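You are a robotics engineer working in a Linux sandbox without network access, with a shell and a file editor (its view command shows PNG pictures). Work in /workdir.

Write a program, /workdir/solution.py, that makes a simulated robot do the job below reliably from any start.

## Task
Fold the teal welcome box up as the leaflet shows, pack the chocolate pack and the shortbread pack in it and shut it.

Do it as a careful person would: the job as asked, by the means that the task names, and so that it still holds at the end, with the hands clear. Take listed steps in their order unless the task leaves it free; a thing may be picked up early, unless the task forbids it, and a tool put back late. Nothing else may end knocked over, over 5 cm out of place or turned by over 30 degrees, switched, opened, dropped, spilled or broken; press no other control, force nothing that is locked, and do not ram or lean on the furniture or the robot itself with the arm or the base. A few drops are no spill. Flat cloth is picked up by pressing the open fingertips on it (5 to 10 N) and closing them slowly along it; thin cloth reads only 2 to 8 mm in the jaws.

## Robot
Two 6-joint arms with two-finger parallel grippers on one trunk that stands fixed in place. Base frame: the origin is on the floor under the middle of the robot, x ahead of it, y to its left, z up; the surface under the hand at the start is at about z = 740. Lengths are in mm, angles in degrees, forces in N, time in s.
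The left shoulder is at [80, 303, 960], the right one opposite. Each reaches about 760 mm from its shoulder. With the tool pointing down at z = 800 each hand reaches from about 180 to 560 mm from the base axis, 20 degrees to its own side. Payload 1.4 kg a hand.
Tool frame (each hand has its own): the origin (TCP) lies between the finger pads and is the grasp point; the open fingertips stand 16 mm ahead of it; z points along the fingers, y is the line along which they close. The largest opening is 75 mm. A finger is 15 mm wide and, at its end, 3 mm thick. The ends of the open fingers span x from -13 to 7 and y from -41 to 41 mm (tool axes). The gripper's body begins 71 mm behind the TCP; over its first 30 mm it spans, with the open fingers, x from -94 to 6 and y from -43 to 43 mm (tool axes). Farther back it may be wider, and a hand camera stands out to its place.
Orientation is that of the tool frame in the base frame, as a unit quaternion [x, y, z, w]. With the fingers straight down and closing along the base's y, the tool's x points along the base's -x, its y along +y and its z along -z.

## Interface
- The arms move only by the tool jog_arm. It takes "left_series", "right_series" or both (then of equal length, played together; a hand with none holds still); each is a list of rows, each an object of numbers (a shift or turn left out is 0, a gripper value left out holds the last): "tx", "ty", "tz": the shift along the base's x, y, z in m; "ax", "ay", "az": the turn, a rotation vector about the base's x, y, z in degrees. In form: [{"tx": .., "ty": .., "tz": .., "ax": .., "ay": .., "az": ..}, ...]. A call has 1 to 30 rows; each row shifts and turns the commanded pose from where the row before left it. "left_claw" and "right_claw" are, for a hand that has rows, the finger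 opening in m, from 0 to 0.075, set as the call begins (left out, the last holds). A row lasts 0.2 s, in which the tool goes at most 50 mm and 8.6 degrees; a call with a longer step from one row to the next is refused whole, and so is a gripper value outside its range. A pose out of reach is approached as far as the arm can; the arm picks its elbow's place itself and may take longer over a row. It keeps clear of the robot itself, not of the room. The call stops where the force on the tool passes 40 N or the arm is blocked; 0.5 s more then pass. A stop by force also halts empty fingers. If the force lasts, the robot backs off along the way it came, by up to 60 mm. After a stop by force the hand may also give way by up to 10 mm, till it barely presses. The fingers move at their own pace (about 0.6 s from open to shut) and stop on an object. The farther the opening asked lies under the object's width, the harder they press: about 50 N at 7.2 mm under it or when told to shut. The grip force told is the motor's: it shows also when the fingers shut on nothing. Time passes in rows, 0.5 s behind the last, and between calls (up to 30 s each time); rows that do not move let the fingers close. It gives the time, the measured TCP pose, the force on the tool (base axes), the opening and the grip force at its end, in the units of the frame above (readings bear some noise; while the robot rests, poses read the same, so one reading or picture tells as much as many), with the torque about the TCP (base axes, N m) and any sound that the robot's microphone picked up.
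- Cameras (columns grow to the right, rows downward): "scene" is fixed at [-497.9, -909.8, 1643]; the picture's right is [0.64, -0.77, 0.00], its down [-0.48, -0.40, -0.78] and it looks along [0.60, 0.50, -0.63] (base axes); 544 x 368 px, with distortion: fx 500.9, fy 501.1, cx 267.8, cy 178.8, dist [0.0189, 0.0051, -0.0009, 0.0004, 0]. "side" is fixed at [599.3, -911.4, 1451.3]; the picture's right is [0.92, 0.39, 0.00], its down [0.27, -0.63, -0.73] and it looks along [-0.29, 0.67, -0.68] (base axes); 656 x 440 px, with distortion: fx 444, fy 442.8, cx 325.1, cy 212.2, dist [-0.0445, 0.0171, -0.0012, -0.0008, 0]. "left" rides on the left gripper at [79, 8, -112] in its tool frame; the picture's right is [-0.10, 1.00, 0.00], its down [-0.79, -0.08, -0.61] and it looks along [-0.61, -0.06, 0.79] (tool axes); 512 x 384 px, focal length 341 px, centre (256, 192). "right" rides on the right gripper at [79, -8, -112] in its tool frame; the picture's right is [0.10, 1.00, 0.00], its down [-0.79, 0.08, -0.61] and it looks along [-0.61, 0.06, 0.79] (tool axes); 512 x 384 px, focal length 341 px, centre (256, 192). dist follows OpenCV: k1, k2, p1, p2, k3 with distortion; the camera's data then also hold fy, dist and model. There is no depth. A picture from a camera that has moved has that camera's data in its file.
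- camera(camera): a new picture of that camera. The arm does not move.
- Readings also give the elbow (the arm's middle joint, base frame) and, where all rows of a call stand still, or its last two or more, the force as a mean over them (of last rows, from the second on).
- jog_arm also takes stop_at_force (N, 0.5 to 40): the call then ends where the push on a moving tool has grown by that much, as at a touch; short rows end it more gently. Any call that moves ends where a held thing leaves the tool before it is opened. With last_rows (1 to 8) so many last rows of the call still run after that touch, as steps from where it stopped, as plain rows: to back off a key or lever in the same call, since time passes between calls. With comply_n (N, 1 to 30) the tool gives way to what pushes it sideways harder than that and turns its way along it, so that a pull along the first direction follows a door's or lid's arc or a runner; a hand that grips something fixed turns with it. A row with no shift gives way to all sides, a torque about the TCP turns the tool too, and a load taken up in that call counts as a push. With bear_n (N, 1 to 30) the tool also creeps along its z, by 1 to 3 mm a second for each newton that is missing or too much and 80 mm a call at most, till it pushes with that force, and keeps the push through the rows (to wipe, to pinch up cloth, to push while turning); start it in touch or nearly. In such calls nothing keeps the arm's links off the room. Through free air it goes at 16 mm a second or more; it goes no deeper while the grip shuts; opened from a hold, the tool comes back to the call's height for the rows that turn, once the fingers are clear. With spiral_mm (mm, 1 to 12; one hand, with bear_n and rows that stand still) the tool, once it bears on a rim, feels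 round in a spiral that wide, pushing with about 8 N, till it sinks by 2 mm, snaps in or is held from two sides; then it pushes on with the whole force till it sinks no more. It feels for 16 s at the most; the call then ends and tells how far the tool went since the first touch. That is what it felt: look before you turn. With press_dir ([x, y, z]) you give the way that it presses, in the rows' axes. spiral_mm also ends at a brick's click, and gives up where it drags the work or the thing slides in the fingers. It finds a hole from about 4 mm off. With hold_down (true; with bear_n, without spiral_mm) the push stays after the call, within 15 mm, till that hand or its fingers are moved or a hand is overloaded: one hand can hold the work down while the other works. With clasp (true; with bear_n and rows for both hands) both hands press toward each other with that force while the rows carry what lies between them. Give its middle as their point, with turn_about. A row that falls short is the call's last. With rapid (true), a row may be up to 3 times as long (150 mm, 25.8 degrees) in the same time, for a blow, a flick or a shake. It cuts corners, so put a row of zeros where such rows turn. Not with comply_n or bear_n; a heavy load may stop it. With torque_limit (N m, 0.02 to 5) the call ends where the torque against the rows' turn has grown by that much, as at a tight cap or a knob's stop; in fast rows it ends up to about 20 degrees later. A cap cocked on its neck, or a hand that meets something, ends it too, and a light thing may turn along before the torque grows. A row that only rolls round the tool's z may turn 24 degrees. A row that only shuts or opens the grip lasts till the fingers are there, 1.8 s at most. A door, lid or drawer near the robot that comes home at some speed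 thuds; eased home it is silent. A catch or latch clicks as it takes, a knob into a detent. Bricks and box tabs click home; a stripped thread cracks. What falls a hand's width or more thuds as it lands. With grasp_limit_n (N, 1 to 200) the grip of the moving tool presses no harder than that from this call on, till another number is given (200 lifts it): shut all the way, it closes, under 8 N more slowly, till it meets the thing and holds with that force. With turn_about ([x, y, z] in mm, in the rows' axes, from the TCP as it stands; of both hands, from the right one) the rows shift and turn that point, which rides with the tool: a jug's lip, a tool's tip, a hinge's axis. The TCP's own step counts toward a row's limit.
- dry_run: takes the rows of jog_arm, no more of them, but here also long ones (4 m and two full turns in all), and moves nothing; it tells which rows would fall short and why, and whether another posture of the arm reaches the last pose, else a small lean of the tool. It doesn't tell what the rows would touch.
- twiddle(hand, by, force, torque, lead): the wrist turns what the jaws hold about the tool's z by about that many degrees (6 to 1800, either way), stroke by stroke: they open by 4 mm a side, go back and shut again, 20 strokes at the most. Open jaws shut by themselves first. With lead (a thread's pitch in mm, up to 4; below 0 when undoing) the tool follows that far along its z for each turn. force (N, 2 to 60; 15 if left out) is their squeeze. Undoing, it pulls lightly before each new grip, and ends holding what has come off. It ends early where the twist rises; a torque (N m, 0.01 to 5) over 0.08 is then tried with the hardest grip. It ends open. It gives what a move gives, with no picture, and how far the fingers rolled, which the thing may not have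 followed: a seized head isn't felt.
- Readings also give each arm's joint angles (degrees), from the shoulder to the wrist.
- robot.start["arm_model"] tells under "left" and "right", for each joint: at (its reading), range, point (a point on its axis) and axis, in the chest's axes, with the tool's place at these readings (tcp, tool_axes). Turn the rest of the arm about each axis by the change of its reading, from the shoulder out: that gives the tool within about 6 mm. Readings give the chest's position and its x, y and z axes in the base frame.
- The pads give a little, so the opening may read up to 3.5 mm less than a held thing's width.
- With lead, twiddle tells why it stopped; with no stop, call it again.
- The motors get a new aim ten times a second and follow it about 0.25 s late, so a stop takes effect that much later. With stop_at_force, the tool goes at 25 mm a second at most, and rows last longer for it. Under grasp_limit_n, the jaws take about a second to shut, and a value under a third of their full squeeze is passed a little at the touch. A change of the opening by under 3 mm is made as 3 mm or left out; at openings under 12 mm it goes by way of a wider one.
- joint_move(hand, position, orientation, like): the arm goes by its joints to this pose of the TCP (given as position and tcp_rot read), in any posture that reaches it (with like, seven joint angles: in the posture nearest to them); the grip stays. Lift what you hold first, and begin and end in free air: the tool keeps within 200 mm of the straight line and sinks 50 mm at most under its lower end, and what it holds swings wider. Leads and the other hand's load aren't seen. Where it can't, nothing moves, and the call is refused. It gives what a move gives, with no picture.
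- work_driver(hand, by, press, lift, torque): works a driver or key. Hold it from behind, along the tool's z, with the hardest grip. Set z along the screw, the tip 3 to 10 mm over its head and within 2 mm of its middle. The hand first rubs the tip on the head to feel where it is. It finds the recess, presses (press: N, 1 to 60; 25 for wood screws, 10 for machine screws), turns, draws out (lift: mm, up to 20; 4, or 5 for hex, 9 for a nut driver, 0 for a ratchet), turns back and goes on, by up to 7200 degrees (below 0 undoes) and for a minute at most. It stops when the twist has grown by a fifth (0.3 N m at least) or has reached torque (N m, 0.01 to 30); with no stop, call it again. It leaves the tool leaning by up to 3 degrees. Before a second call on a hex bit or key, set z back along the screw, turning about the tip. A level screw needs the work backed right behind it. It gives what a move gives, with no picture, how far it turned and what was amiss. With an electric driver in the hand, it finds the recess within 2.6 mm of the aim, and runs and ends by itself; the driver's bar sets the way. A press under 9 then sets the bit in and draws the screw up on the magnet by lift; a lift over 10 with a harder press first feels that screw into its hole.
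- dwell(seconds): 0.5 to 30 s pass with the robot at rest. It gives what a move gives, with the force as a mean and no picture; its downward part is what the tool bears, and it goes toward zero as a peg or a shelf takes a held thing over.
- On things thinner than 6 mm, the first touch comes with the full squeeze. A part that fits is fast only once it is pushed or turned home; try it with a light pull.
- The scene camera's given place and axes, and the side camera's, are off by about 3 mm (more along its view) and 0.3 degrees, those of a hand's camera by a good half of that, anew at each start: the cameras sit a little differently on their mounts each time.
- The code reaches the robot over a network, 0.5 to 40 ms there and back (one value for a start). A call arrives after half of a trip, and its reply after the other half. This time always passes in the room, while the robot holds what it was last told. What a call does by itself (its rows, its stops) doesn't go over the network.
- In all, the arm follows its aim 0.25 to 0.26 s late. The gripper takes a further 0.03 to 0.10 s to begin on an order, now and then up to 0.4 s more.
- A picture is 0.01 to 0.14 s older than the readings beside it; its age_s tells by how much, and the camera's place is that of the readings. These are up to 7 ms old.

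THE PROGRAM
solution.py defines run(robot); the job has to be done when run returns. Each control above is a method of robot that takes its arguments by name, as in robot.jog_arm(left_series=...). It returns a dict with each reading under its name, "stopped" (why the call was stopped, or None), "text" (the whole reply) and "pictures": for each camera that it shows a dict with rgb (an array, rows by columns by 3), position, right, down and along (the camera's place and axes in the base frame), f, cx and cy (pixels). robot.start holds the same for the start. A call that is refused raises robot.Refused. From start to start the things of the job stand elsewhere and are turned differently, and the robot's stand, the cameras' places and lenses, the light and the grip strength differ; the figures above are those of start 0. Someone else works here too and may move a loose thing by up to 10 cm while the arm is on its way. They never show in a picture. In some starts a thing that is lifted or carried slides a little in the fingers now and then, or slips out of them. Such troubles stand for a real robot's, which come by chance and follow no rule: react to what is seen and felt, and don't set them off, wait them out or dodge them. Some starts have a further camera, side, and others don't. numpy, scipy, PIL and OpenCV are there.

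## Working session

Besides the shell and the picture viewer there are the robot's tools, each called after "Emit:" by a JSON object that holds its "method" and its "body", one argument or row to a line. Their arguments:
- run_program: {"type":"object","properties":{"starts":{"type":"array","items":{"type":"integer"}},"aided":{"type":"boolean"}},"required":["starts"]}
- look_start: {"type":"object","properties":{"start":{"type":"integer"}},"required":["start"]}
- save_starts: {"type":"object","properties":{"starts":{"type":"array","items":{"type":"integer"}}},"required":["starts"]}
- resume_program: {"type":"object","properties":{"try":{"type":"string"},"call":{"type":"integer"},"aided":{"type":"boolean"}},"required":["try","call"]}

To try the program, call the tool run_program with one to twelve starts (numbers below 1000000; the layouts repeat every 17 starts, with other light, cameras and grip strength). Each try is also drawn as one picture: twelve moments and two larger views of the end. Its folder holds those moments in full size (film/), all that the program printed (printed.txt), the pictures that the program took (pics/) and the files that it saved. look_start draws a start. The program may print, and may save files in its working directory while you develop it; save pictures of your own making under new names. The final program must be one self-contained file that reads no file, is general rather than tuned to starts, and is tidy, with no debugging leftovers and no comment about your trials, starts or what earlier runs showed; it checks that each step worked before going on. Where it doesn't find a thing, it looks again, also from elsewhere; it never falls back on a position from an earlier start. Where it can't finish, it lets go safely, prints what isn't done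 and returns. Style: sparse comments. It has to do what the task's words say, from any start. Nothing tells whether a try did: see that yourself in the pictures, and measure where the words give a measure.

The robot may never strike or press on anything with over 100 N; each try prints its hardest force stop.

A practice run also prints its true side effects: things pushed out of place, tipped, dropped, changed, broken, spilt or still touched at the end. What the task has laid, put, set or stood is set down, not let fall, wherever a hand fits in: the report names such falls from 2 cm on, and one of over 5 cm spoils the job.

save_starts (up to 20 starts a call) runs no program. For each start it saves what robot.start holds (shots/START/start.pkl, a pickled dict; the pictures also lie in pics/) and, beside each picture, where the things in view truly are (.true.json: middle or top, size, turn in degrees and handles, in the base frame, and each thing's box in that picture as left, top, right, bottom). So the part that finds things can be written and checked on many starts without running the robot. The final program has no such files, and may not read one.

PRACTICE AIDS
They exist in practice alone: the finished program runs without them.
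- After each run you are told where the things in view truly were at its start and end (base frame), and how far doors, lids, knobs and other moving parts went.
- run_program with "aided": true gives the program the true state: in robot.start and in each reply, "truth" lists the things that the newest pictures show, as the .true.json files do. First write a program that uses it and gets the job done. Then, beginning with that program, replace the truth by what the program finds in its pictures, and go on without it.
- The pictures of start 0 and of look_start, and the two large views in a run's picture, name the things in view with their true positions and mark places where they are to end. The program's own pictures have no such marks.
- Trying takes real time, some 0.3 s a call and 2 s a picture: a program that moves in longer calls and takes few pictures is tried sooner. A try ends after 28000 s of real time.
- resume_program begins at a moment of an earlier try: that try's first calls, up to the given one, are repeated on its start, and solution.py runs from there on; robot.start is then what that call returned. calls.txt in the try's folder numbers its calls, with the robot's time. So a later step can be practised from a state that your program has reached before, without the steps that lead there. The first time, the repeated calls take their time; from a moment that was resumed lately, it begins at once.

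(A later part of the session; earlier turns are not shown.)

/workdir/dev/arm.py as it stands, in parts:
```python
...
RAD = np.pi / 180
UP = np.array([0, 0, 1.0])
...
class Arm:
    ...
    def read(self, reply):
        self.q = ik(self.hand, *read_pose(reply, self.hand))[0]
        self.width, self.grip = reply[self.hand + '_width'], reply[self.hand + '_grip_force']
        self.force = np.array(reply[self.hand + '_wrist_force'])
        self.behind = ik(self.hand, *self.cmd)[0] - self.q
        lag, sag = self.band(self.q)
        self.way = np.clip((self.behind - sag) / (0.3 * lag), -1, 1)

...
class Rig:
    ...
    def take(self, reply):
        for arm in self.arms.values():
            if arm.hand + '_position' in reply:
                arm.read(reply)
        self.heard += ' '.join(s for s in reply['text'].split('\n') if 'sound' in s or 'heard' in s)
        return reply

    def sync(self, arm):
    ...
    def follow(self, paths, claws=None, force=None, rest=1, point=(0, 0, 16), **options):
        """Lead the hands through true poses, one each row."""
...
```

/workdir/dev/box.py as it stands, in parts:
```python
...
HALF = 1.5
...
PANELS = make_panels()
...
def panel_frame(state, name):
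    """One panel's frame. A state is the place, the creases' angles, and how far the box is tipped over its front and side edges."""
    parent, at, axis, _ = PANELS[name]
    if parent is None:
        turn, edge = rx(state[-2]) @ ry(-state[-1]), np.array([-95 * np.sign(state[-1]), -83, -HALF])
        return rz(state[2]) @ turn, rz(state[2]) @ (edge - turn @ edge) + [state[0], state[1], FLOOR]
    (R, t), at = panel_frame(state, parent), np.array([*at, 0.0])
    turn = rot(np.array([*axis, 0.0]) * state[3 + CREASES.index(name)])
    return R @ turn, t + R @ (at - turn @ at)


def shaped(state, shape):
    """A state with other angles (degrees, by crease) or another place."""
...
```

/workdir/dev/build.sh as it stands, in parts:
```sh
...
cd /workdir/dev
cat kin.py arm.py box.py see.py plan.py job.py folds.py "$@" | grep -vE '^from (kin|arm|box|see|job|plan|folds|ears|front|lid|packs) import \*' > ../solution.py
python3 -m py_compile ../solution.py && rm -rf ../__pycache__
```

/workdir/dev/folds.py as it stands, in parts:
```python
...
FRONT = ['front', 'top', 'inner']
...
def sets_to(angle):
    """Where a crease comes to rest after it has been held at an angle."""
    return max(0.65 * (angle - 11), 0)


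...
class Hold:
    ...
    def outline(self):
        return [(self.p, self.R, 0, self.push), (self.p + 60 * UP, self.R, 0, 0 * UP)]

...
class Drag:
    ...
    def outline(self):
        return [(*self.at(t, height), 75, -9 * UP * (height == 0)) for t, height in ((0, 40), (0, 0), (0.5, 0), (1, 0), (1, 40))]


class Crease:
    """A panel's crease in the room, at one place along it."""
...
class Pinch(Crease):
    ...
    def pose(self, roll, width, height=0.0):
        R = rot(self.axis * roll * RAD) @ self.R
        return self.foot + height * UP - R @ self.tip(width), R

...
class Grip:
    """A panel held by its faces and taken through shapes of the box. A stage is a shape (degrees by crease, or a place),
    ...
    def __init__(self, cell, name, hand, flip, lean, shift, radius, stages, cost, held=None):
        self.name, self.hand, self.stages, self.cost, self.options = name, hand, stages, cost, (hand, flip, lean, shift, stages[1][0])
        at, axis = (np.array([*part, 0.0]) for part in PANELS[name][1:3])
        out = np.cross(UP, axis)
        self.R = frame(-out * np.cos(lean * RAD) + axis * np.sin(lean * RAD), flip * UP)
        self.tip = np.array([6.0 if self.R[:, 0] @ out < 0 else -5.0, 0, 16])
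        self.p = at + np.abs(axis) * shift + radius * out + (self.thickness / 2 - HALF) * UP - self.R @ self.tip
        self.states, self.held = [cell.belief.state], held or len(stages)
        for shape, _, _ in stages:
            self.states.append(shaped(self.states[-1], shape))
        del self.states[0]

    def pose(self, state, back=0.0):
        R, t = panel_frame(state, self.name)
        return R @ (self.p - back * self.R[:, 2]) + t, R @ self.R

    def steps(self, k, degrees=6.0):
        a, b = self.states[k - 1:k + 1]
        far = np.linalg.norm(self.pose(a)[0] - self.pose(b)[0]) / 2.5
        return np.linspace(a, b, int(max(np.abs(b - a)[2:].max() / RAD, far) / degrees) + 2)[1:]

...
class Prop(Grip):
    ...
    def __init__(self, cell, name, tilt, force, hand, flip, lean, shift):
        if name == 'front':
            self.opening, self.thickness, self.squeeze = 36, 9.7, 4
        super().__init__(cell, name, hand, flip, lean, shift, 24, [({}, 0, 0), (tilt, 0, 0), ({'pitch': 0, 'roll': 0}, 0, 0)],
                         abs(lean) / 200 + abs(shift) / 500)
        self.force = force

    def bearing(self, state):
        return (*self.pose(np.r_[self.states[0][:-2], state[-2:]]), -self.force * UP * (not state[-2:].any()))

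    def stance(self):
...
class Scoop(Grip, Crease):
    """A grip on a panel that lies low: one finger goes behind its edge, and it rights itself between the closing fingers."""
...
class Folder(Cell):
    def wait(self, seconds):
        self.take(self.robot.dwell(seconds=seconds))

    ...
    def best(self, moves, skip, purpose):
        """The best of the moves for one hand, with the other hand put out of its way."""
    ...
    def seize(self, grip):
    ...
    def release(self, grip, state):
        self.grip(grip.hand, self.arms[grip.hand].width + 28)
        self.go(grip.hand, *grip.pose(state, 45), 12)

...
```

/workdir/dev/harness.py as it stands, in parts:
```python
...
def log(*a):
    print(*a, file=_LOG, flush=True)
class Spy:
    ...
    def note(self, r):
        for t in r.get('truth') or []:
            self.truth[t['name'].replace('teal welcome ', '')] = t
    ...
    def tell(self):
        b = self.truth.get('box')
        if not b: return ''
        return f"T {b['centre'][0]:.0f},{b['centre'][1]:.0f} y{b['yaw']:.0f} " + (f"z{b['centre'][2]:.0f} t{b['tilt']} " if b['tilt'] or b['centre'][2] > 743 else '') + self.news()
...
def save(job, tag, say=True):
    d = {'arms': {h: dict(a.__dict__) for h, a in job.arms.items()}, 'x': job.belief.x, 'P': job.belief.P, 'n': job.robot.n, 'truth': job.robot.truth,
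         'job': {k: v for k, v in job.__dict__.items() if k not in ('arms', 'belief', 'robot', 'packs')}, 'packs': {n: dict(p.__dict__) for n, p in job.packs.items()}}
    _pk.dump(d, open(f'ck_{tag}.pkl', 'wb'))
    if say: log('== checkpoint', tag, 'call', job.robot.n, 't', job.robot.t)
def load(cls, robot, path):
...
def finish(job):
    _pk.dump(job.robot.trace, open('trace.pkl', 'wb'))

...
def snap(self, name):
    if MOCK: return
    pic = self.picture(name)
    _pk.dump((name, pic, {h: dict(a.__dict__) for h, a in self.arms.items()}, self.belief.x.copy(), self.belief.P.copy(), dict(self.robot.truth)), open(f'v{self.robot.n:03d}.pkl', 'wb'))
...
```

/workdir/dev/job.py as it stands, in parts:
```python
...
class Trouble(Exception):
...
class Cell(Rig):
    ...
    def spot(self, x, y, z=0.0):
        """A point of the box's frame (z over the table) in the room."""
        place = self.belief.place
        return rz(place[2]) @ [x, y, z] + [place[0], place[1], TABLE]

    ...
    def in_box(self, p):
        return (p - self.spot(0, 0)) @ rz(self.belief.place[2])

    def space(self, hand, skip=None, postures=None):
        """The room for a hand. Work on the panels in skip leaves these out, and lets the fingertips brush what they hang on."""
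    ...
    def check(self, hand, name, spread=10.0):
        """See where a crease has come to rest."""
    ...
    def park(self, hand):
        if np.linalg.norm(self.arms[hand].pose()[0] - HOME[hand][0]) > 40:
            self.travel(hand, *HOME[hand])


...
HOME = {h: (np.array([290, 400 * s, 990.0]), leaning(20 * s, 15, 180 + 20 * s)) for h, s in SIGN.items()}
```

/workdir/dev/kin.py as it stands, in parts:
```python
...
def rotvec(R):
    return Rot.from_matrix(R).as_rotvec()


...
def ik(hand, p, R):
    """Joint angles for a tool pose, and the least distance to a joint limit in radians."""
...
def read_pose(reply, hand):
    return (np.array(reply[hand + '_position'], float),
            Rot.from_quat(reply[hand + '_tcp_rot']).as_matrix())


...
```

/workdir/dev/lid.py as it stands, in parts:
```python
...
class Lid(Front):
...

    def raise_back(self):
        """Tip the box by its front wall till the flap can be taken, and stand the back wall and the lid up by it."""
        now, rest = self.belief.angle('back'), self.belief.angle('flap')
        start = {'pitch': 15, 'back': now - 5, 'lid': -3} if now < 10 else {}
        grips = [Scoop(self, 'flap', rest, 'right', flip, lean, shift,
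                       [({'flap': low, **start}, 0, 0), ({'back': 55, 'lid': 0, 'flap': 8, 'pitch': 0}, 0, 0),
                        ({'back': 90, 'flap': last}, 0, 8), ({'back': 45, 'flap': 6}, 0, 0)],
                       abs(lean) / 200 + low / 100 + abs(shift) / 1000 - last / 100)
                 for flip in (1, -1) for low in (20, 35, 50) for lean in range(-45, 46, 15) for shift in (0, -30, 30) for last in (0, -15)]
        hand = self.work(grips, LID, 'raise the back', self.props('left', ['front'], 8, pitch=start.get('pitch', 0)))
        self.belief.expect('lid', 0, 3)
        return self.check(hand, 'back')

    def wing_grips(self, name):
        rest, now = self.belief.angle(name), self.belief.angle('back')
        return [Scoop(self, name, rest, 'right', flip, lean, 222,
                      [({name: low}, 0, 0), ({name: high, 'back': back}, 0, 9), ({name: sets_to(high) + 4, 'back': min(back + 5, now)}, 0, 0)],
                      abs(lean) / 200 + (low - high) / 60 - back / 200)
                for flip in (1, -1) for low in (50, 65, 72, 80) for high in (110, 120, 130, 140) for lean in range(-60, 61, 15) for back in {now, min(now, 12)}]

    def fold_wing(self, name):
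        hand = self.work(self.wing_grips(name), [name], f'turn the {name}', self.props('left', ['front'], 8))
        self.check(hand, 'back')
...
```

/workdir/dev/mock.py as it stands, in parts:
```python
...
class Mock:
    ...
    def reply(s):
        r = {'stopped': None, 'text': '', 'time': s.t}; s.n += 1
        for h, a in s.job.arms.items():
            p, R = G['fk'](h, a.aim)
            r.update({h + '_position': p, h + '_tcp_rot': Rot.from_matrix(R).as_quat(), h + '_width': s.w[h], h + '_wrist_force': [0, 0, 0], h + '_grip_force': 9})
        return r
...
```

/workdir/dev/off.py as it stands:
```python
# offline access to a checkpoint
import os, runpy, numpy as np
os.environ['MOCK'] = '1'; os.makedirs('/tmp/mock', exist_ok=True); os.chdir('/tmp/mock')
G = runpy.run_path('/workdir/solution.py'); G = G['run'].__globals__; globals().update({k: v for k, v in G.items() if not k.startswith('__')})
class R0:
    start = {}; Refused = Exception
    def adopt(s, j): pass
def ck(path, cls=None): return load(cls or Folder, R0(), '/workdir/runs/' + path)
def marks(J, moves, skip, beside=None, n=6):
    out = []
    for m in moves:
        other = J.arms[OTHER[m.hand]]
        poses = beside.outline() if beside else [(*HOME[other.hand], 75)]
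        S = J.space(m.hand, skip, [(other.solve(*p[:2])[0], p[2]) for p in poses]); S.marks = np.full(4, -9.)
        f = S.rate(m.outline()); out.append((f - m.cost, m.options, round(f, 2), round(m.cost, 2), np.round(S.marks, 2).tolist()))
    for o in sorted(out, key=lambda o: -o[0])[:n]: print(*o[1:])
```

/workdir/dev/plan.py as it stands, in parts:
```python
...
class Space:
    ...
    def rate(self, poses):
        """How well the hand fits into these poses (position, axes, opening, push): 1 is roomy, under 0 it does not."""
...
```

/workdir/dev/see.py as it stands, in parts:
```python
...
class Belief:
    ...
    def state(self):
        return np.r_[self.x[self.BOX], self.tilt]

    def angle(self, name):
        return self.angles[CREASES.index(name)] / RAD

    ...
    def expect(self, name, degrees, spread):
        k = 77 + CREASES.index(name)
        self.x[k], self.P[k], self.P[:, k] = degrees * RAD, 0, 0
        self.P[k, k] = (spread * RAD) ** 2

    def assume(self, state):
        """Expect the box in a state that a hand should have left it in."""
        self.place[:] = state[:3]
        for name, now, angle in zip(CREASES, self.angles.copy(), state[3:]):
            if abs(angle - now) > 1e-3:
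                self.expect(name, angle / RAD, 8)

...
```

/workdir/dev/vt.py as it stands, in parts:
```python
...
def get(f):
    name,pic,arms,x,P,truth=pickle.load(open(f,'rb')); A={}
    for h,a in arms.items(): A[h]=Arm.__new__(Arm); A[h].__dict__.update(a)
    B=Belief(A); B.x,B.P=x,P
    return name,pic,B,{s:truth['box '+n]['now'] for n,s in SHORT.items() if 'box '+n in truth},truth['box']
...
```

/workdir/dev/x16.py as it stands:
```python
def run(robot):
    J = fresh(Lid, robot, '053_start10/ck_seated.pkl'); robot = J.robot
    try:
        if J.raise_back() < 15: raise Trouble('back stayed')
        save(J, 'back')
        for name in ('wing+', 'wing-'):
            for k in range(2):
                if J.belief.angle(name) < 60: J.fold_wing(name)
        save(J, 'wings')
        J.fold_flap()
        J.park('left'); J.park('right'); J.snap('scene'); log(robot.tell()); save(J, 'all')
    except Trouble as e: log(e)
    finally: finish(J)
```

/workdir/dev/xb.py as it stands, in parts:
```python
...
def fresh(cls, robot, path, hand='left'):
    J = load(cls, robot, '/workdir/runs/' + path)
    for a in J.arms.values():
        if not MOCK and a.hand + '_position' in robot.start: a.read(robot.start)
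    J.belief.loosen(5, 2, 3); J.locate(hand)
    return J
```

```bash
cd /workdir/dev; cat > /tmp/t1.py <<'E'
exec(open('/workdir/dev/off.py').read())
import pickle, sys
tr = pickle.load(open('/workdir/runs/%s/trace.pkl' % sys.argv[1], 'rb'))
for n, name, k, r, c in tr:
    if int(sys.argv[2]) <= n <= int(sys.argv[3]):
        out = [n, name, ''.join(x[0] for x in k if 'series' in x) or k.get('hand', ''), (r.get('stopped') or '')[:30]]
        for h in ('left', 'right'):
            if h + '_position' not in r: continue
            p, R = read_pose(r, h); cp, cR = c[h][0]
            out += [h[0], p.round(0), 'lead', (cp - p).round(0), 'Fz', round(r[h + '_wrist_force'][2]), 'w', round(r[h + '_width'])]
        print(*out)
E
python3 /tmp/t1.py 052_start10 457 478 | cut -c1-200; grep '!' /workdir/runs/052_start10/log.txt | cut -c1-300
```

```text
457 jog_arm l  l [404.  55. 797.] lead [-14.  36. -29.] Fz 8 w 54 r [ 363. -161.  760.] lead [-21. -15. -30.] Fz 17 w 0
458 jog_arm l  l [403.  56. 795.] lead [-16.  43. -31.] Fz 10 w 54 r [ 363. -161.  760.] lead [-21. -15. -30.] Fz 18 w 0
459 jog_arm l  l [403.  56. 795.] lead [-19.  50. -33.] Fz 10 w 54 r [ 363. -161.  760.] lead [-21. -15. -30.] Fz 18 w 0
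460 jog_arm l  l [402.  56. 794.] lead [-21.  55. -33.] Fz 11 w 54 r [ 363. -161.  760.] lead [-21. -15. -30.] Fz 17 w 0
461 jog_arm l  l [399.  80. 774.] lead [-17.  58. -23.] Fz 7 w 54 r [ 363. -157.  760.] lead [-22. -18. -31.] Fz 15 w 0
462 jog_arm l  l [403.  75. 769.] lead [ 2. 15. -9.] Fz 4 w 48 r [ 364. -156.  760.] lead [-22. -20. -31.] Fz 16 w 0
463 jog_arm l  l [400.  70. 770.] lead [-1.  8. -3.] Fz 2 w 40 r [ 364. -156.  760.] lead [-22. -20. -31.] Fz 16 w 0
464 jog_arm l  l [400.  65. 770.] lead [-1. 10. -4.] Fz 1 w 33 r [ 364. -155.  760.] lead [-22. -20. -31.] Fz 15 w 0
465 jog_arm l  l [400.  62. 772.] lead [-1. 10. -6.] Fz 1 w 27 r [ 364. -155.  760.] lead [-22. -20. -31.] Fz 16 w 0
466 jog_arm l  l [400.  63. 774.] lead [-1.  6. -8.] Fz 1 w 21 r [ 364. -155.  760.] lead [-22. -20. -31.] Fz 16 w 0
467 jog_arm l  l [400.  62. 775.] lead [-1.  4. -9.] Fz 4 w 18 r [ 364. -155.  760.] lead [-22. -20. -31.] Fz 16 w 0
468 jog_arm l stopped in row 2 (left hand):  l [402.  67. 774.] lead [-3. -2. -9.] Fz 0 w 10 r [ 364. -154.  762.] lead [-22. -21. -33.] Fz 3 w 0
469 jog_arm l  l [402.  67. 774.] lead [-3. -2. -9.] Fz 0 w 9 r [ 364. -154.  762.] lead [-22. -22. -33.] Fz 3 w 0
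470 dwell   l [402.  67. 774.] lead [-3. -2. -9.] Fz 0 w 9 r [ 364. -154.  762.] lead [-22. -22. -33.] Fz 2 w 0
471 jog_arm l  l [402.  67. 774.] lead [-3. -2. -9.] Fz 0 w 23 r [ 364. -154.  763.] lead [-22. -22. -34.] Fz 2 w 0
472 joint_move left  l [402.  67. 774.] lead [ 0. -0.  0.] Fz 0 w 23 r [ 364. -154.  763.] lead [-22. -22. -34.] Fz 2 w 0
473 jog_arm l  l [404.  61. 886.] lead [-1. -8. 17.] Fz -4 w 23 r [ 364. -154.  763.] lead [-22. -22. -34.] Fz 1 w 0
474 jog_arm r  l [404.  61. 887.] lead [ 0. -7. 16.] Fz -4 w 23 r [ 388. -139.  854.] lead [-19. -14. -16.] Fz -4 w 0
475 jog_arm l  l [ 295.  406. 1001.] lead [-0. -0.  1.] Fz 4 w 23 r [ 387. -140.  855.] lead [-19. -14. -17.] Fz -4 w 0
476 jog_arm r  l [ 295.  406. 1001.] lead [-0. -0.  1.] Fz 4 w 23 r [ 317. -384. 1022.] lead [-26. -24. -21.] Fz -4 w 0
477 camera  
   ! 468 jog_arm stopped in row 2 (left hand): the held thing left the tool; the commanded pose is now the measured one
```

```bash
cd /workdir/dev; cat > /tmp/t2.py <<'E'
import pickle, glob, numpy as np
for d in sorted(glob.glob('/workdir/runs/0[345]*')):
    try: tr = pickle.load(open(d + '/trace.pkl', 'rb'))
    except Exception: continue
    for i, e in enumerate(tr[1:-1], 1):
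        n, name, k, r = e[:4]
        short = 'out of reach' in r.get('text', '')
        if name == 'joint_move' or short or r.get('stopped'):
            hs = [k['hand']] if 'hand' in k else [x[:-7] for x in k if x.endswith('_series')]
            if len(hs) != 1: continue
            o = 'left' if hs[0] == 'right' else 'right'
            f = [t[3].get(o + '_wrist_force', [0, 0, np.nan])[2] for t in tr[i - 1:i + 2]]
            if f[0] > 7: print(d[-11:], n, name, 'short' if short else (r.get('stopped') or '')[:50], 'other Fz', f)
E
python3 /tmp/t2.py | head -40
```

```text
033_start10 50 jog_arm short other Fz [21.3, 22.3, 20.6]
033_start10 51 joint_move  other Fz [22.3, 20.6, 21.1]
033_start10 61 jog_arm short other Fz [20.7, 20.8, 20.6]
033_start10 62 joint_move  other Fz [20.8, 20.6, 21.0]
033_start10 72 jog_arm short other Fz [19.9, 20.8, 21.0]
033_start10 74 joint_move  other Fz [21.0, 20.7, 21.1]
051_start10 464 jog_arm stopped in row 2 (left hand): the held thing left  other Fz [16.1, 4.7, 3.4]
052_start10 468 jog_arm stopped in row 2 (left hand): the held thing left  other Fz [15.7, 2.8, 3.2]
054_start10 567 jog_arm short other Fz [12.2, 12.1, 12.8]
054_start10 568 joint_move  other Fz [12.1, 12.8, 12.6]
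```

```bash
cd /workdir/dev && cat > /tmp/ed.py <<'E'
import os
os.chdir('/workdir/dev')
def sub(f, a, b, n=1):
    s = open(f).read(); assert a in s, (f, a); open(f, 'w').write(s.replace(a, b) if n == 0 else s.replace(a, b, n))
def cut(f, a, b, new=''):
    s = open(f).read(); i = s.index(a); j = s.index(b, i) if b else len(s); open(f, 'w').write(s[:i] + new + s[j:])
E
python3 - <<'E'
exec(open('/tmp/ed.py').read())
sub('arm.py', '''                arm.read(reply)
        self.heard''', '''                arm.read(reply)
            if reply.get('stopped'):
                arm.synced = False
        self.heard''')
sub('folds.py', '''        return (*self.pose(np.r_[self.states[0][:-2], state[-2:]]), -self.force * UP * (not state[-2:].any()))
''', '''        """Flat on the table, the box is pressed down: by the push near the wall, and by a lean of the wall beyond it."""
        if state[-2:].any():
            return (*self.pose(np.r_[self.states[0][:-2], state[-2:]]), 0 * UP)
        return (*self.pose(shaped(self.states[0], {'front': 94})), -self.force * UP)
''')
sub('lid.py', "{'pitch': 15, 'back': now - 5, 'lid': -3}", "{'pitch': 15, 'back': now - 1.5}")
sub('lid.py', "{'back': 55, 'lid': 0, 'flap': 8, 'pitch': 0}, 0, 0),", "{'back': 12, 'flap': 0, 'pitch': 0}, 0, 0), ({'back': 55}, 0, 0),")
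sub('lid.py', "for low in (20, 35, 50) for lean", "for low in (5, 20, 35) for lean")
sub('x16.py', "    try:\n", "    try:\n        A = J.arms['right']; A.synced = False; A.trail = _pk.load(open('/workdir/runs/052_start10/ck_raised.pkl', 'rb'))['arms']['right']['trail']\n")
E
./build.sh ears.py front.py lid.py harness.py xb.py x16.py && python3 mock.py; grep pair /tmp/mock/log.txt | cut -c1-150
```

```text
mock calls 84 sim 170 real 25
499 pair  ('right', 1, -15, 30, {'back': 12, 'flap': 0, 'pitch': 0}) 0.53 ('left', -1, 0, 0, {'pitch': 15}) 0.53 T 404,6 y179 side+=89 side-=89 fear+=
520 pair  ('right', -1, 60, 222, {'wing+': 130, 'back': np.float64(45.0)}) 0.94 ('left', -1, 0, 0, {}) 0.83 T 404,6 y179 
540 pair  ('right', 1, -60, 222, {'wing-': 140, 'back': np.float64(45.0)}) 0.04 ('left', -1, 0, 0, {}) 0.04 T 404,6 y179 
560 pair  ('right', 1, -45, -25, {'back': 20, 'flap': 115}) 1 ('left', -1, 0, 0, {}) 0.82 T 404,6 y179 
```

Emit:
{"method": "resume_program", "body": {
  "try": "053_start10",
  "call": 498,
  "aided": true
}}

```text
start 10: the program ran to its end; ended at 1138 s after 85 calls; force stops 0; side effects: none; picture: runs/055_start10/film.png
truly, at the start (base frame, mm): teal welcome box middle [354.0, -43.0, 741.0], turned 177.0 degrees; chocolate pack middle [479.0, 314.0, 749.0], turned 81.0 degrees; teal welcome box inside top [354.0, -45.0, 743.0], turned 177.0 degrees; shortbread pack middle [265.0, 203.0, 750.0], turned 0.0 degrees; teal welcome box right side middle [238.0, -37.0, 741.0], turned to 0.0 degrees (shut 90.0, open 0.0); teal welcome box inner wall middle [363.0, 118.0, 741.0], turned to 0.0 degrees (shut 90.0, open 0.0); teal welcome box right front ear middle [244.0, 70.0, 741.0], turned to -0.0 degrees (shut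 90.0, open 0.0); teal welcome box wall top middle [362.0, 91.0, 741.0], turned to -0.0 degrees (shut 90.0, open 0.0); teal welcome box right back ear middle [232.0, -142.0, 741.0], turned to 0.0 degrees (shut 90.0, open 0.0); teal welcome box front wall middle [360.0, 63.0, 741.0], turned to -0.0 degrees (shut 90.0, open 0.0); teal welcome box back wall middle [348.0, -150.0, 741.0], turned to -0.0 degrees (shut 90.0, open 0.0); teal welcome box left side middle [470.0, -50.0, 741.0], turned to 0.0 degrees (shut 90.0, open 0.0); teal welcome box right lid wing middle [237.0, -248.0, 741.0], turned to 0.0 degrees (shut 90.0, open 0.0); teal welcome box left front ear middle [476.0, 57.0, 741.0], turned to -0.0 degrees (shut 90.0, open 0.0); teal welcome box left back ear middle [464.0, -155.0, 741.0], turned to 0.0 degrees (shut 90.0, open 0.0); teal welcome box lid middle [342.0, -250.0, 741.0], turned to 0.0 degrees (shut 90.0, open 0.0)
truly, at the end (base frame, mm): teal welcome box middle [396.0, 9.0, 741.0], turned 178.0 degrees; chocolate pack middle [479.0, 314.0, 749.0], turned 81.0 degrees; teal welcome box inside top [396.0, 7.0, 743.0], turned 178.0 degrees; shortbread pack middle [265.0, 203.0, 750.0], turned 0.0 degrees; teal welcome box wall top middle [398.0, 88.0, 791.0], turned to 85.7 degrees (shut 90.0, open 0.0); teal welcome box inner wall middle [398.0, 84.0, 767.0], turned to 93.4 degrees (shut 90.0, open 0.0); teal welcome box front wall middle [399.0, 91.0, 766.0], turned to 89.4 degrees (shut 90.0, open 0.0); teal welcome box lid flap middle [387.0, -266.0, 846.0], turned to -1.0 degrees (shut 90.0, open 0.0); teal welcome box right front ear middle [336.0, 90.0, 766.0], turned to 89.6 degrees (shut 90.0, open 0.0); teal welcome box left front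 ear middle [461.0, 85.0, 766.0], turned to 89.6 degrees (shut 90.0, open 0.0); teal welcome box right side middle [304.0, 12.0, 766.0], turned to 89.5 degrees (shut 90.0, open 0.0); teal welcome box left side middle [488.0, 6.0, 766.0], turned to 89.2 degrees (shut 90.0, open 0.0); teal welcome box lid middle [389.0, -185.0, 794.0], turned to 20.2 degrees (shut 90.0, open 0.0); teal welcome box right lid wing middle [298.0, -174.0, 811.0], turned to 74.7 degrees (shut 90.0, open 0.0); teal welcome box left lid wing middle [495.0, -190.0, 797.0], turned to 4.4 degrees (shut 90.0, open 0.0); teal welcome box right back ear middle [329.0, -70.0, 766.0], turned to 84.0 degrees (shut 90.0, open 0.0)
truly, parts that move: teal welcome box right side turns from 90 (shut) to 0 (open) degrees: 0 at the start, 0 to 89.7 on the way, 89.5 at the end; teal welcome box inner wall turns from 90 (shut) to 0 (open) degrees: 0 at the start, 0 to 94.5 on the way, 93.4 at the end; teal welcome box right front ear turns from 90 (shut) to 0 (open) degrees: -0 at the start, -0 to 89.6 on the way, 89.6 at the end; teal welcome box wall top turns from 90 (shut) to 0 (open) degrees: -0 at the start, -0 to 94.6 on the way, 85.7 at the end; teal welcome box right back ear turns from 90 (shut) to 0 (open) degrees: 0 at the start, 0 to 87 on the way, 84 at the end; teal welcome box front wall turns from 90 (shut) to 0 (open) degrees: -0 at the start, -0 to 90.5 on the way, 89.4 at the end; teal welcome box back wall turns from 90 (shut) to 0 (open) degrees: -0 at the start, -3.8 to 23.1 on the way, 12.8 at the end; teal welcome box left side turns from 90 (shut) to 0 (open) degrees: 0 at the start, 0 to 89.7 on the way, 89.2 at the end
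```

```bash
cd /workdir; cat > dev/M <<'E'
#!/bin/bash
/workdir/dev/L ${1:-170} ${2:-400} 's/ T \([0-9]*,-*[0-9]*\) y/ \1 y/; s/; the commanded.*//; s/np.float64//g; s/\(\.[0-9]\)[0-9]\{4,\}/\1/g; s/  */ /g' | grep -vE "${3:-^look| nip}"
E
chmod +x dev/M; dev/M
```

```text
055_start10
500 pair ('right', 1, -15, 30, {'back': 12, 'flap': 0, 'pitch': 0}) 0.48 ('left', -1, 0, 0, {'pitch': 15}) 0.48 404,6 y179 
505 shut tip [ 3.8 -78.5 26.5] w 9.0 38.4 404,6 y180 z742 t1 
506 tipped tip [ 4.7 -86.2 27.3] w 9.0 [-14.8 -0.4 -0. ] 403,9 y180 z764 t15 top=94 inner=86 back=-4 lid=-2
511 shut tip [ 27.6 288.2 106.1] w 2.2 57.8 403,9 y180 z765 t16 lid=1 flap=18
512 stage 1 tip [ 25.7 303.6 45.3] w 2.2 404,2 y180 lid=5 flap=0
513 stage 2 tip [ 25.7 217.2 178.1] w 2.2 402,-4 y180 z744 t2 lid=43 flap=-5
514 stage 3 tip [ 25.9 96.3 218.7] w 2.2 400,-5 y179 z748 t4 bear+=86 bear-=85 top=91 inner=90 lid=58
516 stage 4 tip [ 26.5 238.4 163.1] w 2.2 401,-4 y180 bear-=83 top=87 inner=93 lid=28 flap=-2
 seen back 27 true 20 in 2 ck 523
== checkpoint back call 523 t 1006.4
523 pair ('right', -1, 60, 222, {'wing+': 130, 'back': (27.4)}) 0.84 ('left', -1, 0, 0, {}) 0.78 400,7 y179 
527 shut tip [ 4.3 -78.1 28.4] w 9.0 39.1 400,7 y179 z742 t1 
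528 tipped tip [ 4.8 -75.2 27.1] w 9.0 [3.9 0.5 0.1] 401,4 y179 top=88
533 shut tip [ 94.4 187.5 96.7] w 2.0 57.4 401,1 y-180 lid=15 wing+=72
534 stage 1 tip [ 74.9 186.6 93.3] w 2.0 397,1 y177 wing+=126
536 stage 2 tip [ 96.5 183.7 99.7] w 2.0 398,0 y178 back=22 wing+=83
 seen back 17 true 16 in 2 ck 543
 seen wing+ 74 true 75 in 2 ck 545
545 pair ('right', 1, -60, 222, {'wing-': 130, 'back': (16.4)}) 0.71 ('left', -1, 0, 0, {}) 0.71 398,8 y179 
549 shut tip [ 4.7 -78.6 26.9] w 9.0 39.1 398,11 y179 
550 tipped tip [ 3.7 -75.3 25.8] w 9.0 [ 3.6 0.3 -0.1] 400,7 y179 top=88
555 shut tip [-91.7 178.1 93.3] w 0.0 39.9 397,6 y178 bear+=84 back=13
 seen back 15 true 14 in 2 ck 562
 seen wing- -1 true 0 in 2 ck 564
564 pair ('right', 1, -45, 222, {'wing-': 140, 'back': (14.7)}) 0.46 ('left', -1, 0, 0, {}) 0.46 397,9 y178 
568 shut tip [ 4.6 -78.9 26.3] w 8.8 39.4 397,10 y178 
569 tipped tip [ 4.4 -75.1 24.6] w 9.0 [ 3.1 0.3 -0.3] 399,6 y178 
574 shut tip [-92.2 184.7 88.9] w 0.0 44.0 397,5 y178 top=88 lid=19 wing-=4
 seen back 12 true 13 in 2 ck 581
 seen wing- 5 true 4 in 2 ck 583
== checkpoint wings call 583 t 1138.3
there is no room for both hands
```

```bash
cd /workdir/dev && python3 - <<'E'
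exec(open('/tmp/ed.py').read())
sub('box.py', "np.array([-95 * np.sign(state[-1]), -83, -HALF])", "np.array([-95 * np.sign(state[-1]), -82 * np.sign(state[-2]), 0])")
sub('box.py', "tipped over its front and side edges", "tipped over its edges")
f = 'folds.py'
sub(f, '''        if name == 'front':
            self.opening, self.thickness, self.squeeze = 36, 9.7, 4
''', '')
sub(f, '''        at, axis = (np.array([*part, 0.0]) for part in PANELS[name][1:3])
''', '''        if name == 'front':
            self.opening, self.thickness, self.squeeze = 36, 9.7, 3
        at, axis = (np.array([*part, 0.0]) for part in PANELS[name][1:3])
''')
cut('lid.py', '    def raise_back', '    def wing_grips', '''    def raise_back(self):
        """Roll the tray over its back edge, so that the table folds the back wall up against it."""
        grip = self.best([Grip(self, 'front', 'right', flip, lean, shift, 22,
                               [({}, 0, 0), ({'pitch': -high}, 0, 0), ({'pitch': 0, 'back': sets_to(high)}, 0, 0)],
                               abs(lean) / 200 + abs(shift) / 500 - high / 40)
                          for flip in (1, -1) for lean in range(-45, 46, 15) for shift in (0, -25, 25) for high in (60, 70, 80, 88)],
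                         FRONT, 'roll the tray over')
        hand, (p, R) = grip.hand, grip.pose(grip.states[0])
        if self.seize(grip):
            edge = (self.spot(0, 81.5) - p) @ R
            for part in np.array_split(grip.steps(1, 1.5), 5):
                self.follow({hand: [(*grip.pose(state), -5 * UP) for state in part]}, point=edge)
                at, axes = self.arms[hand].pose()
                self.note('roll', hand, self.in_box(at + axes @ edge), np.degrees(rotvec(axes @ R.T)))
            self.wait(9)
            self.follow({hand: [grip.pose(state) for state in grip.steps(2)]})
            self.belief.assume(grip.states[-1])
            self.belief.expect('lid', self.belief.angle('lid'), 3)
        self.release(grip, grip.states[0])
        return self.check(hand, 'back')

''')
E
cat > x16.py <<'E'
def run(robot):
    J = fresh(Lid, robot, '053_start10/ck_seated.pkl'); robot = J.robot
    try:
        A = J.arms['right']; A.synced = False; A.trail = _pk.load(open('/workdir/runs/052_start10/ck_raised.pkl', 'rb'))['arms']['right']['trail']
        if J.raise_back() < 15: raise Trouble('back stayed')
        J.park('left'); J.park('right'); J.snap('scene'); log(robot.tell()); save(J, 'back')
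    except Trouble as e: log(e)
    finally: finish(J)
E
./build.sh ears.py front.py lid.py harness.py xb.py x16.py && python3 mock.py; cut -c1-150 /tmp/mock/log.txt
cat > /tmp/t3.py <<'E'
exec(open('/workdir/dev/off.py').read())
J = ck('053_start10/ck_seated.pkl', Lid)
for place in ((400, 6, 180), (400, 6, 165), (370, -30, 180)):
  for back, lid in ((35, 0), (50, 0), (50, 20)):
    J.belief.place[:] = [place[0], place[1], place[2] * RAD]; J.belief.expect('back', back, 1); J.belief.expect('lid', lid, 1)
    for name in ('wing+', 'wing-'):
        print(place, back, lid, name)
        ms = []
        for flip in (1, -1):
          for lean in (45, 60, 75, 90):
            for high in (95, 115, 130, 142):
                down = -np.sign(Crease(J.belief.state, name, 0).axis[2])
                m = Grip(J, name, 'right', flip, down * lean, 245, 22 if flip * down < 0 else 28, [({}, 0, 0), ({name: high}, 0, 8), ({name: sets_to(high) + 3}, 0, 0)], (142 - high) / 40)
                ms.append(m)
        marks(J, ms, [name], n=2)
E
python3 /tmp/t3.py
```

```text
mock calls 9 sim 15 real 2
499 roll the tray over  ('right', -1, 30, 0, {'pitch': -70}) 1 T 404,6 y179 side+=89 side-=89 fear+=90 fear-=90 bear+=84 bear-=79 front=89 top=91 inne
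504 shut tip [ -4.7 -78.9  27. ] w 3.0 9 T 404,6 y179 
back stayed
(400, 6, 180) 35 0 wing+
('right', 1, np.float64(90.0), 245, {'wing+': 130}) -0.24 0.3 [0.43, -0.24, 0.92, 0.51]
('right', 1, np.float64(90.0), 245, {'wing+': 115}) -0.21 0.68 [1.33, -0.21, 0.92, 0.51]
(400, 6, 180) 35 0 wing-
('right', 1, np.float64(-45.0), 245, {'wing-': 142}) -1.0 0.0 [-9.0, -9.0, -9.0, -9.0]
('right', 1, np.float64(-60.0), 245, {'wing-': 142}) -1.0 0.0 [-9.0, -9.0, -9.0, -9.0]
(400, 6, 180) 50 0 wing+
('right', 1, np.float64(45.0), 245, {'wing+': 142}) -1.0 0.0 [-9.0, -9.0, -9.0, -9.0]
('right', 1, np.float64(60.0), 245, {'wing+': 142}) -1.0 0.0 [-9.0, -9.0, -9.0, -9.0]
(400, 6, 180) 50 0 wing-
('right', 1, np.float64(-45.0), 245, {'wing-': 142}) -1.0 0.0 [-9.0, -9.0, -9.0, -9.0]
('right', 1, np.float64(-60.0), 245, {'wing-': 142}) -1.0 0.0 [-9.0, -9.0, -9.0, -9.0]
(400, 6, 180) 50 20 wing+
('right', 1, np.float64(45.0), 245, {'wing+': 142}) -1.0 0.0 [-9.0, -9.0, -9.0, -9.0]
('right', 1, np.float64(60.0), 245, {'wing+': 142}) -1.0 0.0 [-9.0, -9.0, -9.0, -9.0]
(400, 6, 180) 50 20 wing-
('right', 1, np.float64(-45.0), 245, {'wing-': 142}) -1.0 0.0 [-9.0, -9.0, -9.0, -9.0]
('right', 1, np.float64(-60.0), 245, {'wing-': 142}) -1.0 0.0 [-9.0, -9.0, -9.0, -9.0]
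(400, 6, 165) 35 0 wing+
('right', 1, np.float64(45.0), 245, {'wing+': 142}) -1.0 0.0 [-9.0, -9.0, -9.0, -9.0]
('right', 1, np.float64(60.0), 245, {'wing+': 142}) -1.0 0.0 [-9.0, -9.0, -9.0, -9.0]
(400, 6, 165) 35 0 wing-
('right', 1, np.float64(-90.0), 245, {'wing-': 95}) 0.93 1.18 [1.49, 0.93, 2.4, 7.25]
('right', 1, np.float64(-90.0), 245, {'wing-': 115}) -0.17 0.68 [0.91, -0.17, 2.4, 7.25]
(400, 6, 165) 50 0 wing+
('right', 1, np.float64(45.0), 245, {'wing+': 142}) -1.0 0.0 [-9.0, -9.0, -9.0, -9.0]
('right', 1, np.float64(60.0), 245, {'wing+': 142}) -1.0 0.0 [-9.0, -9.0, -9.0, -9.0]
(400, 6, 165) 50 0 wing-
('right', 1, np.float64(-90.0), 245, {'wing-': 95}) 0.93 1.18 [1.78, 0.93, 2.4, 8.91]
('right', 1, np.float64(-90.0), 245, {'wing-': 130}) -0.11 0.3 [0.71, -0.11, 2.4, 8.27]
(400, 6, 165) 50 20 wing+
('right', 1, np.float64(45.0), 245, {'wing+': 142}) -1.0 0.0 [-9.0, -9.0, -9.0, -9.0]
('right', 1, np.float64(60.0), 245, {'wing+': 142}) -1.0 0.0 [-9.0, -9.0, -9.0, -9.0]
(400, 6, 165) 50 20 wing-
('right', 1, np.float64(-90.0), 245, {'wing-': 142}) -0.17 0.0 [0.62, -0.17, 2.4, 8.37]
('right', 1, np.float64(-90.0), 245, {'wing-': 95}) 0.93 1.18 [0.95, 0.93, 2.4, 10.45]
(370, -30, 180) 35 0 wing+
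('right', 1, np.float64(45.0), 245, {'wing+': 142}) -1.0 0.0 [-9.0, -9.0, -9.0, -9.0]
('right', -1, np.float64(45.0), 245, {'wing+': 142}) -1.0 0.0 [-9.0, -9.0, -9.0, -9.0]
(370, -30, 180) 35 0 wing-
('right', 1, np.float64(-45.0), 245, {'wing-': 142}) -1.0 0.0 [-9.0, -9.0, -9.0, -9.0]
('right', 1, np.float64(-60.0), 245, {'wing-': 142}) -1.0 0.0 [-9.0, -9.0, -9.0, -9.0]
(370, -30, 180) 50 0 wing+
('right', 1, np.float64(90.0), 245, {'wing+': 115}) -0.21 0.68 [0.7, -0.21, 0.99, 0.59]
('right', 1, np.float64(45.0), 245, {'wing+': 142}) -1.0 0.0 [-9.0, -9.0, -9.0, -9.0]
(370, -30, 180) 50 0 wing-
('right', 1, np.float64(-90.0), 245, {'wing-': 115}) -0.17 0.68 [0.06, -0.17, 2.4, 10.32]
('right', 1, np.float64(-45.0), 245, {'wing-': 142}) -1.0 0.0 [-9.0, -9.0, -9.0, -9.0]
(370, -30, 180) 50 20 wing+
('right', 1, np.float64(45.0), 245, {'wing+': 142}) -1.0 0.0 [-9.0, -9.0, -9.0, -9.0]
('right', 1, np.float64(60.0), 245, {'wing+': 142}) -1.0 0.0 [-9.0, -9.0, -9.0, -9.0]
(370, -30, 180) 50 20 wing-
('right', 1, np.float64(-90.0), 245, {'wing-': 130}) -0.11 0.3 [0.07, -0.11, 2.4, 9.25]
('right', 1, np.float64(-90.0), 245, {'wing-': 115}) -0.17 0.68 [0.08, -0.17, 2.4, 10.42]
```

Emit:
{"method": "resume_program", "body": {
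  "try": "053_start10",
  "call": 498,
  "aided": true
}}

```text
start 10: the program ran to its end; ended at 1002 s after 20 calls; force stops 0; side effects: none; picture: runs/056_start10/film.png
truly, at the start (base frame, mm): teal welcome box middle [354.0, -43.0, 741.0], turned 177.0 degrees; chocolate pack middle [479.0, 314.0, 749.0], turned 81.0 degrees; teal welcome box inside top [354.0, -45.0, 743.0], turned 177.0 degrees; shortbread pack middle [265.0, 203.0, 750.0], turned 0.0 degrees; teal welcome box right side middle [238.0, -37.0, 741.0], turned to 0.0 degrees (shut 90.0, open 0.0); teal welcome box inner wall middle [363.0, 118.0, 741.0], turned to 0.0 degrees (shut 90.0, open 0.0); teal welcome box right front ear middle [244.0, 70.0, 741.0], turned to -0.0 degrees (shut 90.0, open 0.0); teal welcome box wall top middle [362.0, 91.0, 741.0], turned to -0.0 degrees (shut 90.0, open 0.0); teal welcome box right back ear middle [232.0, -142.0, 741.0], turned to 0.0 degrees (shut 90.0, open 0.0); teal welcome box front wall middle [360.0, 63.0, 741.0], turned to -0.0 degrees (shut 90.0, open 0.0); teal welcome box back wall middle [348.0, -150.0, 741.0], turned to -0.0 degrees (shut 90.0, open 0.0); teal welcome box left side middle [470.0, -50.0, 741.0], turned to 0.0 degrees (shut 90.0, open 0.0); teal welcome box right lid wing middle [237.0, -248.0, 741.0], turned to 0.0 degrees (shut 90.0, open 0.0); teal welcome box left front ear middle [476.0, 57.0, 741.0], turned to -0.0 degrees (shut 90.0, open 0.0); teal welcome box left back ear middle [464.0, -155.0, 741.0], turned to 0.0 degrees (shut 90.0, open 0.0); teal welcome box lid middle [342.0, -250.0, 741.0], turned to 0.0 degrees (shut 90.0, open 0.0)
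truly, at the end (base frame, mm): teal welcome box middle [403.0, 9.0, 741.0], turned 179.0 degrees; chocolate pack middle [479.0, 314.0, 749.0], turned 81.0 degrees; teal welcome box inside top [403.0, 8.0, 743.0], turned 179.0 degrees; shortbread pack middle [265.0, 203.0, 750.0], turned 0.0 degrees; teal welcome box lid flap middle [397.0, -272.0, 839.0], turned to 0.6 degrees (shut 90.0, open 0.0); teal welcome box right lid wing middle [293.0, -186.0, 799.0], turned to 0.3 degrees (shut 90.0, open 0.0); teal welcome box lid middle [399.0, -185.0, 797.0], turned to -0.9 degrees (shut 90.0, open 0.0); teal welcome box left lid wing middle [504.0, -190.0, 799.0], turned to 0.3 degrees (shut 90.0, open 0.0); teal welcome box wall top middle [404.0, 88.0, 791.0], turned to 87.4 degrees (shut 90.0, open 0.0); teal welcome box front wall middle [404.0, 91.0, 766.0], turned to 89.4 degrees (shut 90.0, open 0.0); teal welcome box inner wall middle [404.0, 84.0, 767.0], turned to 91.7 degrees (shut 90.0, open 0.0); teal welcome box right back ear middle [337.0, -71.0, 766.0], turned to 83.9 degrees (shut 90.0, open 0.0); teal welcome box back wall middle [400.0, -94.0, 753.0], turned to 26.8 degrees (shut 90.0, open 0.0); teal welcome box left front ear middle [467.0, 86.0, 766.0], turned to 89.6 degrees (shut 90.0, open 0.0); teal welcome box left back ear middle [465.0, -74.0, 766.0], turned to 82.8 degrees (shut 90.0, open 0.0); teal welcome box right side middle [311.0, 11.0, 766.0], turned to 89.4 degrees (shut 90.0, open 0.0)
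truly, parts that move: teal welcome box right side turns from 90 (shut) to 0 (open) degrees: 0 at the start, 0 to 89.5 on the way, 89.4 at the end; teal welcome box inner wall turns from 90 (shut) to 0 (open) degrees: 0 at the start, 0 to 92.3 on the way, 91.7 at the end; teal welcome box right front ear turns from 90 (shut) to 0 (open) degrees: -0 at the start, -0 to -0 on the way, -0 at the end; teal welcome box wall top turns from 90 (shut) to 0 (open) degrees: -0 at the start, -0 to 93 on the way, 87.4 at the end; teal welcome box right back ear turns from 90 (shut) to 0 (open) degrees: 0 at the start, 0 to 87.9 on the way, 83.9 at the end; teal welcome box front wall turns from 90 (shut) to 0 (open) degrees: -0 at the start, -0 to 90.5 on the way, 89.4 at the end; teal welcome box back wall turns from 90 (shut) to 0 (open) degrees: -0 at the start, -0.6 to 65.8 on the way, 26.8 at the end; teal welcome box left side turns from 90 (shut) to 0 (open) degrees: 0 at the start, 0 to 89.5 on the way, 89.3 at the end
```

```bash
cd /workdir; dev/M 200 100 '^xx'
```

```text
056_start10
look 500 left 0.94 [399.2 9.8] 179.9 err fear+-6 fear--5 | 404,6 y179 side+=89 side-=89 fear+=90 fear-=90 bear+=84 bear-=79 front=89 top=91 inner=88
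500 roll the tray over ('right', -1, 30, 0, {'pitch': -70}) 1 404,6 y179 
505 shut tip [ -5.4 -79.4 26.2] w 8.8 41.5 404,8 y179 
506 roll tip [ -1.8 -69.3 49.4] w 9.5 [ 0.3 80.4 -14.1] [13.6 0.6 1.3] 402,3 y180 z754 t9 top=93 back=9
507 roll tip [ -2.6 -46.1 83. ] w 9.5 [ 0.3 86.2 -11.6] [26.2 0.3 1. ] 403,-10 y179 z773 t21 back=19 lid=2
508 roll tip [ -2.4 -19.1 114. ] w 9.2 [ 0.6 85.5 -10.5] [40.6 0.4 1.2] 403,-21 y180 z790 t36 bear-=85 top=91 back=36 lid=-0
509 roll tip [ -3.4 12.7 137.8] w 9.2 [-0.4 83.2 -8.8] [54.9 -0.1 1. ] 405,-35 y180 z804 t50 bear+=87 bear-=86 back=50
510 roll tip [ -3. 52.3 153.7] w 9.0 [ 1.9 86.2 -5.3] [68.5 -0.1 0.2] 405,-54 y179 z816 t66 inner=91 back=66
look 516 right 0.97 [400.7 13.7] 178.8 err fear+-6 fear--5 top+3 | 403,9 y179 bear+=84 bear-=83 top=87 back=27
 seen back 27 true 27 in 2 ck 516
T 403,9 y179 
== checkpoint back call 518 t 1001.6
```

```bash
cd /workdir/dev && cat > /tmp/t3.py <<'E'
exec(open('/workdir/dev/off.py').read())
import itertools, sys
J = ck('056_start10/ck_back.pkl', Lid)
name = sys.argv[1]
for x, y, yaw, roll in list(itertools.product((400, 450), (-40, 40), (150, 165, 180, 195, 210), (0,))) + list(itertools.product((400,), (-40, 40), (180,), (-15, -25))):
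    J.belief.place[:] = [x, y, yaw * RAD]; J.belief.tilt = np.array([0, roll * RAD])
    S = J.space('right', [name], [(ik('left', *HOME['left'])[0], 75)])
    row = []
    for low, high in ((35, 142), (50, 142), (60, 142), (50, 130), (60, 130)):
        best = (-1, 0, 0)
        for flip in (1, -1):
            for lean in range(-60, 61, 15):
                m = Scoop(J, name, 0, 'right', flip, lean, 222, [({name: low}, 0, 0), ({name: high}, 0, 8), ({name: sets_to(high) + 3}, 0, 0)], 0)
                best = max(best, (round(S.rate(m.outline()), 2), flip, lean))
        row.append('%5.2f %2d %3d' % best if best[0] > 0 else '     -      ')
    print(name, x, y, yaw, roll, ' | '.join(row))
E
python3 /tmp/t3.py wing+ > /tmp/a.txt & python3 /tmp/t3.py wing- > /tmp/b.txt; wait; cat /tmp/a.txt /tmp/b.txt
```

```text
wing+ 400 -40 150 0      -       |      -       |      -       |      -       |      -      
wing+ 400 -40 165 0      -       |      -       |      -       |      -       |      -      
wing+ 400 -40 180 0      -       |      -       |      -       |      -       |      -      
wing+ 400 -40 195 0      -       |      -       |      -       |      -       |      -      
wing+ 400 -40 210 0      -       |      -       |      -       |      -       |      -      
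wing+ 400 40 150 0      -       |      -       |      -       |      -       |      -      
wing+ 400 40 165 0      -       |      -       |      -       |      -       |      -      
wing+ 400 40 180 0      -       |      -       |      -       |      -       |      -      
wing+ 400 40 195 0      -       |      -       |      -       |      -       |      -      
wing+ 400 40 210 0      -       |      -       |      -       |      -       |      -      
wing+ 450 -40 150 0      -       |      -       |      -       |      -       |      -      
wing+ 450 -40 165 0      -       |      -       |      -       |      -       |      -      
wing+ 450 -40 180 0      -       |      -       |      -       |      -       |      -      
wing+ 450 -40 195 0      -       |      -       |      -       |      -       |      -      
wing+ 450 -40 210 0      -       |      -       |      -       |      -       |      -      
wing+ 450 40 150 0      -       |      -       |      -       |      -       |      -      
wing+ 450 40 165 0      -       |      -       |      -       |      -       |      -      
wing+ 450 40 180 0      -       |      -       |      -       |  0.49 -1  60 |  0.97 -1  60
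wing+ 450 40 195 0      -       |      -       |      -       |      -       |      -      
wing+ 450 40 210 0      -       |      -       |      -       |      -       |      -      
wing+ 400 -40 180 -15      -       |      -       |      -       |      -       |      -      
wing+ 400 -40 180 -25      -       |      -       |      -       |      -       |      -      
wing+ 400 40 180 -15      -       |      -       |      -       |      -       |      -      
wing+ 400 40 180 -25      -       |      -       |      -       |      -       |      -      
wing- 400 -40 150 0      -       |  0.08  1 -45 |  0.22  1 -30 |  0.46  1 -45 |  0.71  1 -45
wing- 400 -40 165 0      -       |      -       |      -       |      -       |  0.59  1 -60
wing- 400 -40 180 0      -       |      -       |      -       |      -       |      -      
wing- 400 -40 195 0      -       |      -       |      -       |      -       |      -      
wing- 400 -40 210 0      -       |      -       |      -       |      -       |      -      
wing- 400 40 150 0  0.17  1 -45 |  0.56  1 -45 |  0.56  1 -45 |  1.00  1 -45 |  1.00  1 -45
wing- 400 40 165 0      -       |      -       |  0.06  1 -45 |  0.57  1 -60 |  0.98  1 -60
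wing- 400 40 180 0      -       |      -       |      -       |      -       |      -      
wing- 400 40 195 0      -       |      -       |      -       |      -       |      -      
wing- 400 40 210 0      -       |      -       |      -       |      -       |      -      
wing- 450 -40 150 0      -       |      -       |  0.56  1 -45 |  0.98  1 -60 |  0.98  1 -60
wing- 450 -40 165 0      -       |      -       |      -       |      -       |      -      
wing- 450 -40 180 0      -       |      -       |      -       |      -       |      -      
wing- 450 -40 195 0      -       |      -       |      -       |      -       |      -      
wing- 450 -40 210 0      -       |      -       |      -       |      -       |      -      
wing- 450 40 150 0      -       |  0.33  1 -45 |  0.56  1 -45 |  0.98  1 -60 |  1.00  1 -45
wing- 450 40 165 0      -       |      -       |      -       |      -       |  0.13  1 -60
wing- 450 40 180 0      -       |      -       |      -       |      -       |      -      
wing- 450 40 195 0      -       |      -       |      -       |      -       |      -      
wing- 450 40 210 0      -       |      -       |      -       |      -       |      -      
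wing- 400 -40 180 -15      -       |      -       |      -       |      -       |      -      
wing- 400 -40 180 -25      -       |      -       |      -       |  0.08  1 -45 |  0.48 -1 -30
wing- 400 40 180 -15      -       |      -       |  0.06  1 -45 |  0.08  1 -60 |  0.91  1 -60
wing- 400 40 180 -25      -       |  0.15  1 -45 |  0.36  1 -30 |  0.72  1 -60 |  0.72  1 -60
```

```bash
cd /workdir/runs; grep -lE "wing" 0[34]*/log.txt | head; grep -hE "wing|flap| over" 042_start10/log.txt | sed 's/ T \([0-9]*,-*[0-9]*\) y/ \1 y/' | cut -c1-150 | grep -v '^look' | head -70; grep -hE " over" 046_start10/log.txt | cut -c1-150 | head
```

```text
030_start10/log.txt
031_start10/log.txt
032_start10/log.txt
034_start10/log.txt
035_start10/log.txt
036_start10/log.txt
037_start10/log.txt
038_start10/log.txt
039_start10/log.txt
040_start10/log.txt
621 move the box  ('side+', 'left', 1, 0, 0) 1 418,-35 y171 side+=80 side-=80 inner=12 flap=81 wing+=86 wing-=89
636 gripped tip [ 98.1 110.9  25.2] w 2.2 397,-25 y179 wing+=78
637 turned tip [67.3 52.4 29.9] w 2.2 402,-20 y-178 side+=78 bear+=135 wing+=86
150  over 138 in -31.8 -3.8 out -15.1 9.7 w 18.5 g 2.8 F 18 T 433,-21 y180 side+=135
152  over 148 in -23.9 2.1 out -10.5 13.7 w 14.7 g 1.0 F 2 T 433,-21 y180 side+=131
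182  over 138 in -21.3 16.7 out -4.7 31.3 w 19.1 g 1.8 F 6 T 450,-9 y176 side+=95
184  over 148 in -20.9 17.2 out -7.9 28.6 w 14.3 g 1.7 F 7 T 446,-8 y177 side+=106
218  over 138 in -27.5 -4.8 out -11.0 8.9 w 18.5 g 0.1 F 17 T 436,-5 y178 side+=133
220  over 148 in -24.2 -4.6 out -10.8 6.9 w 14.7 g 1.7 F 17 T 436,-5 y178 side+=135
```

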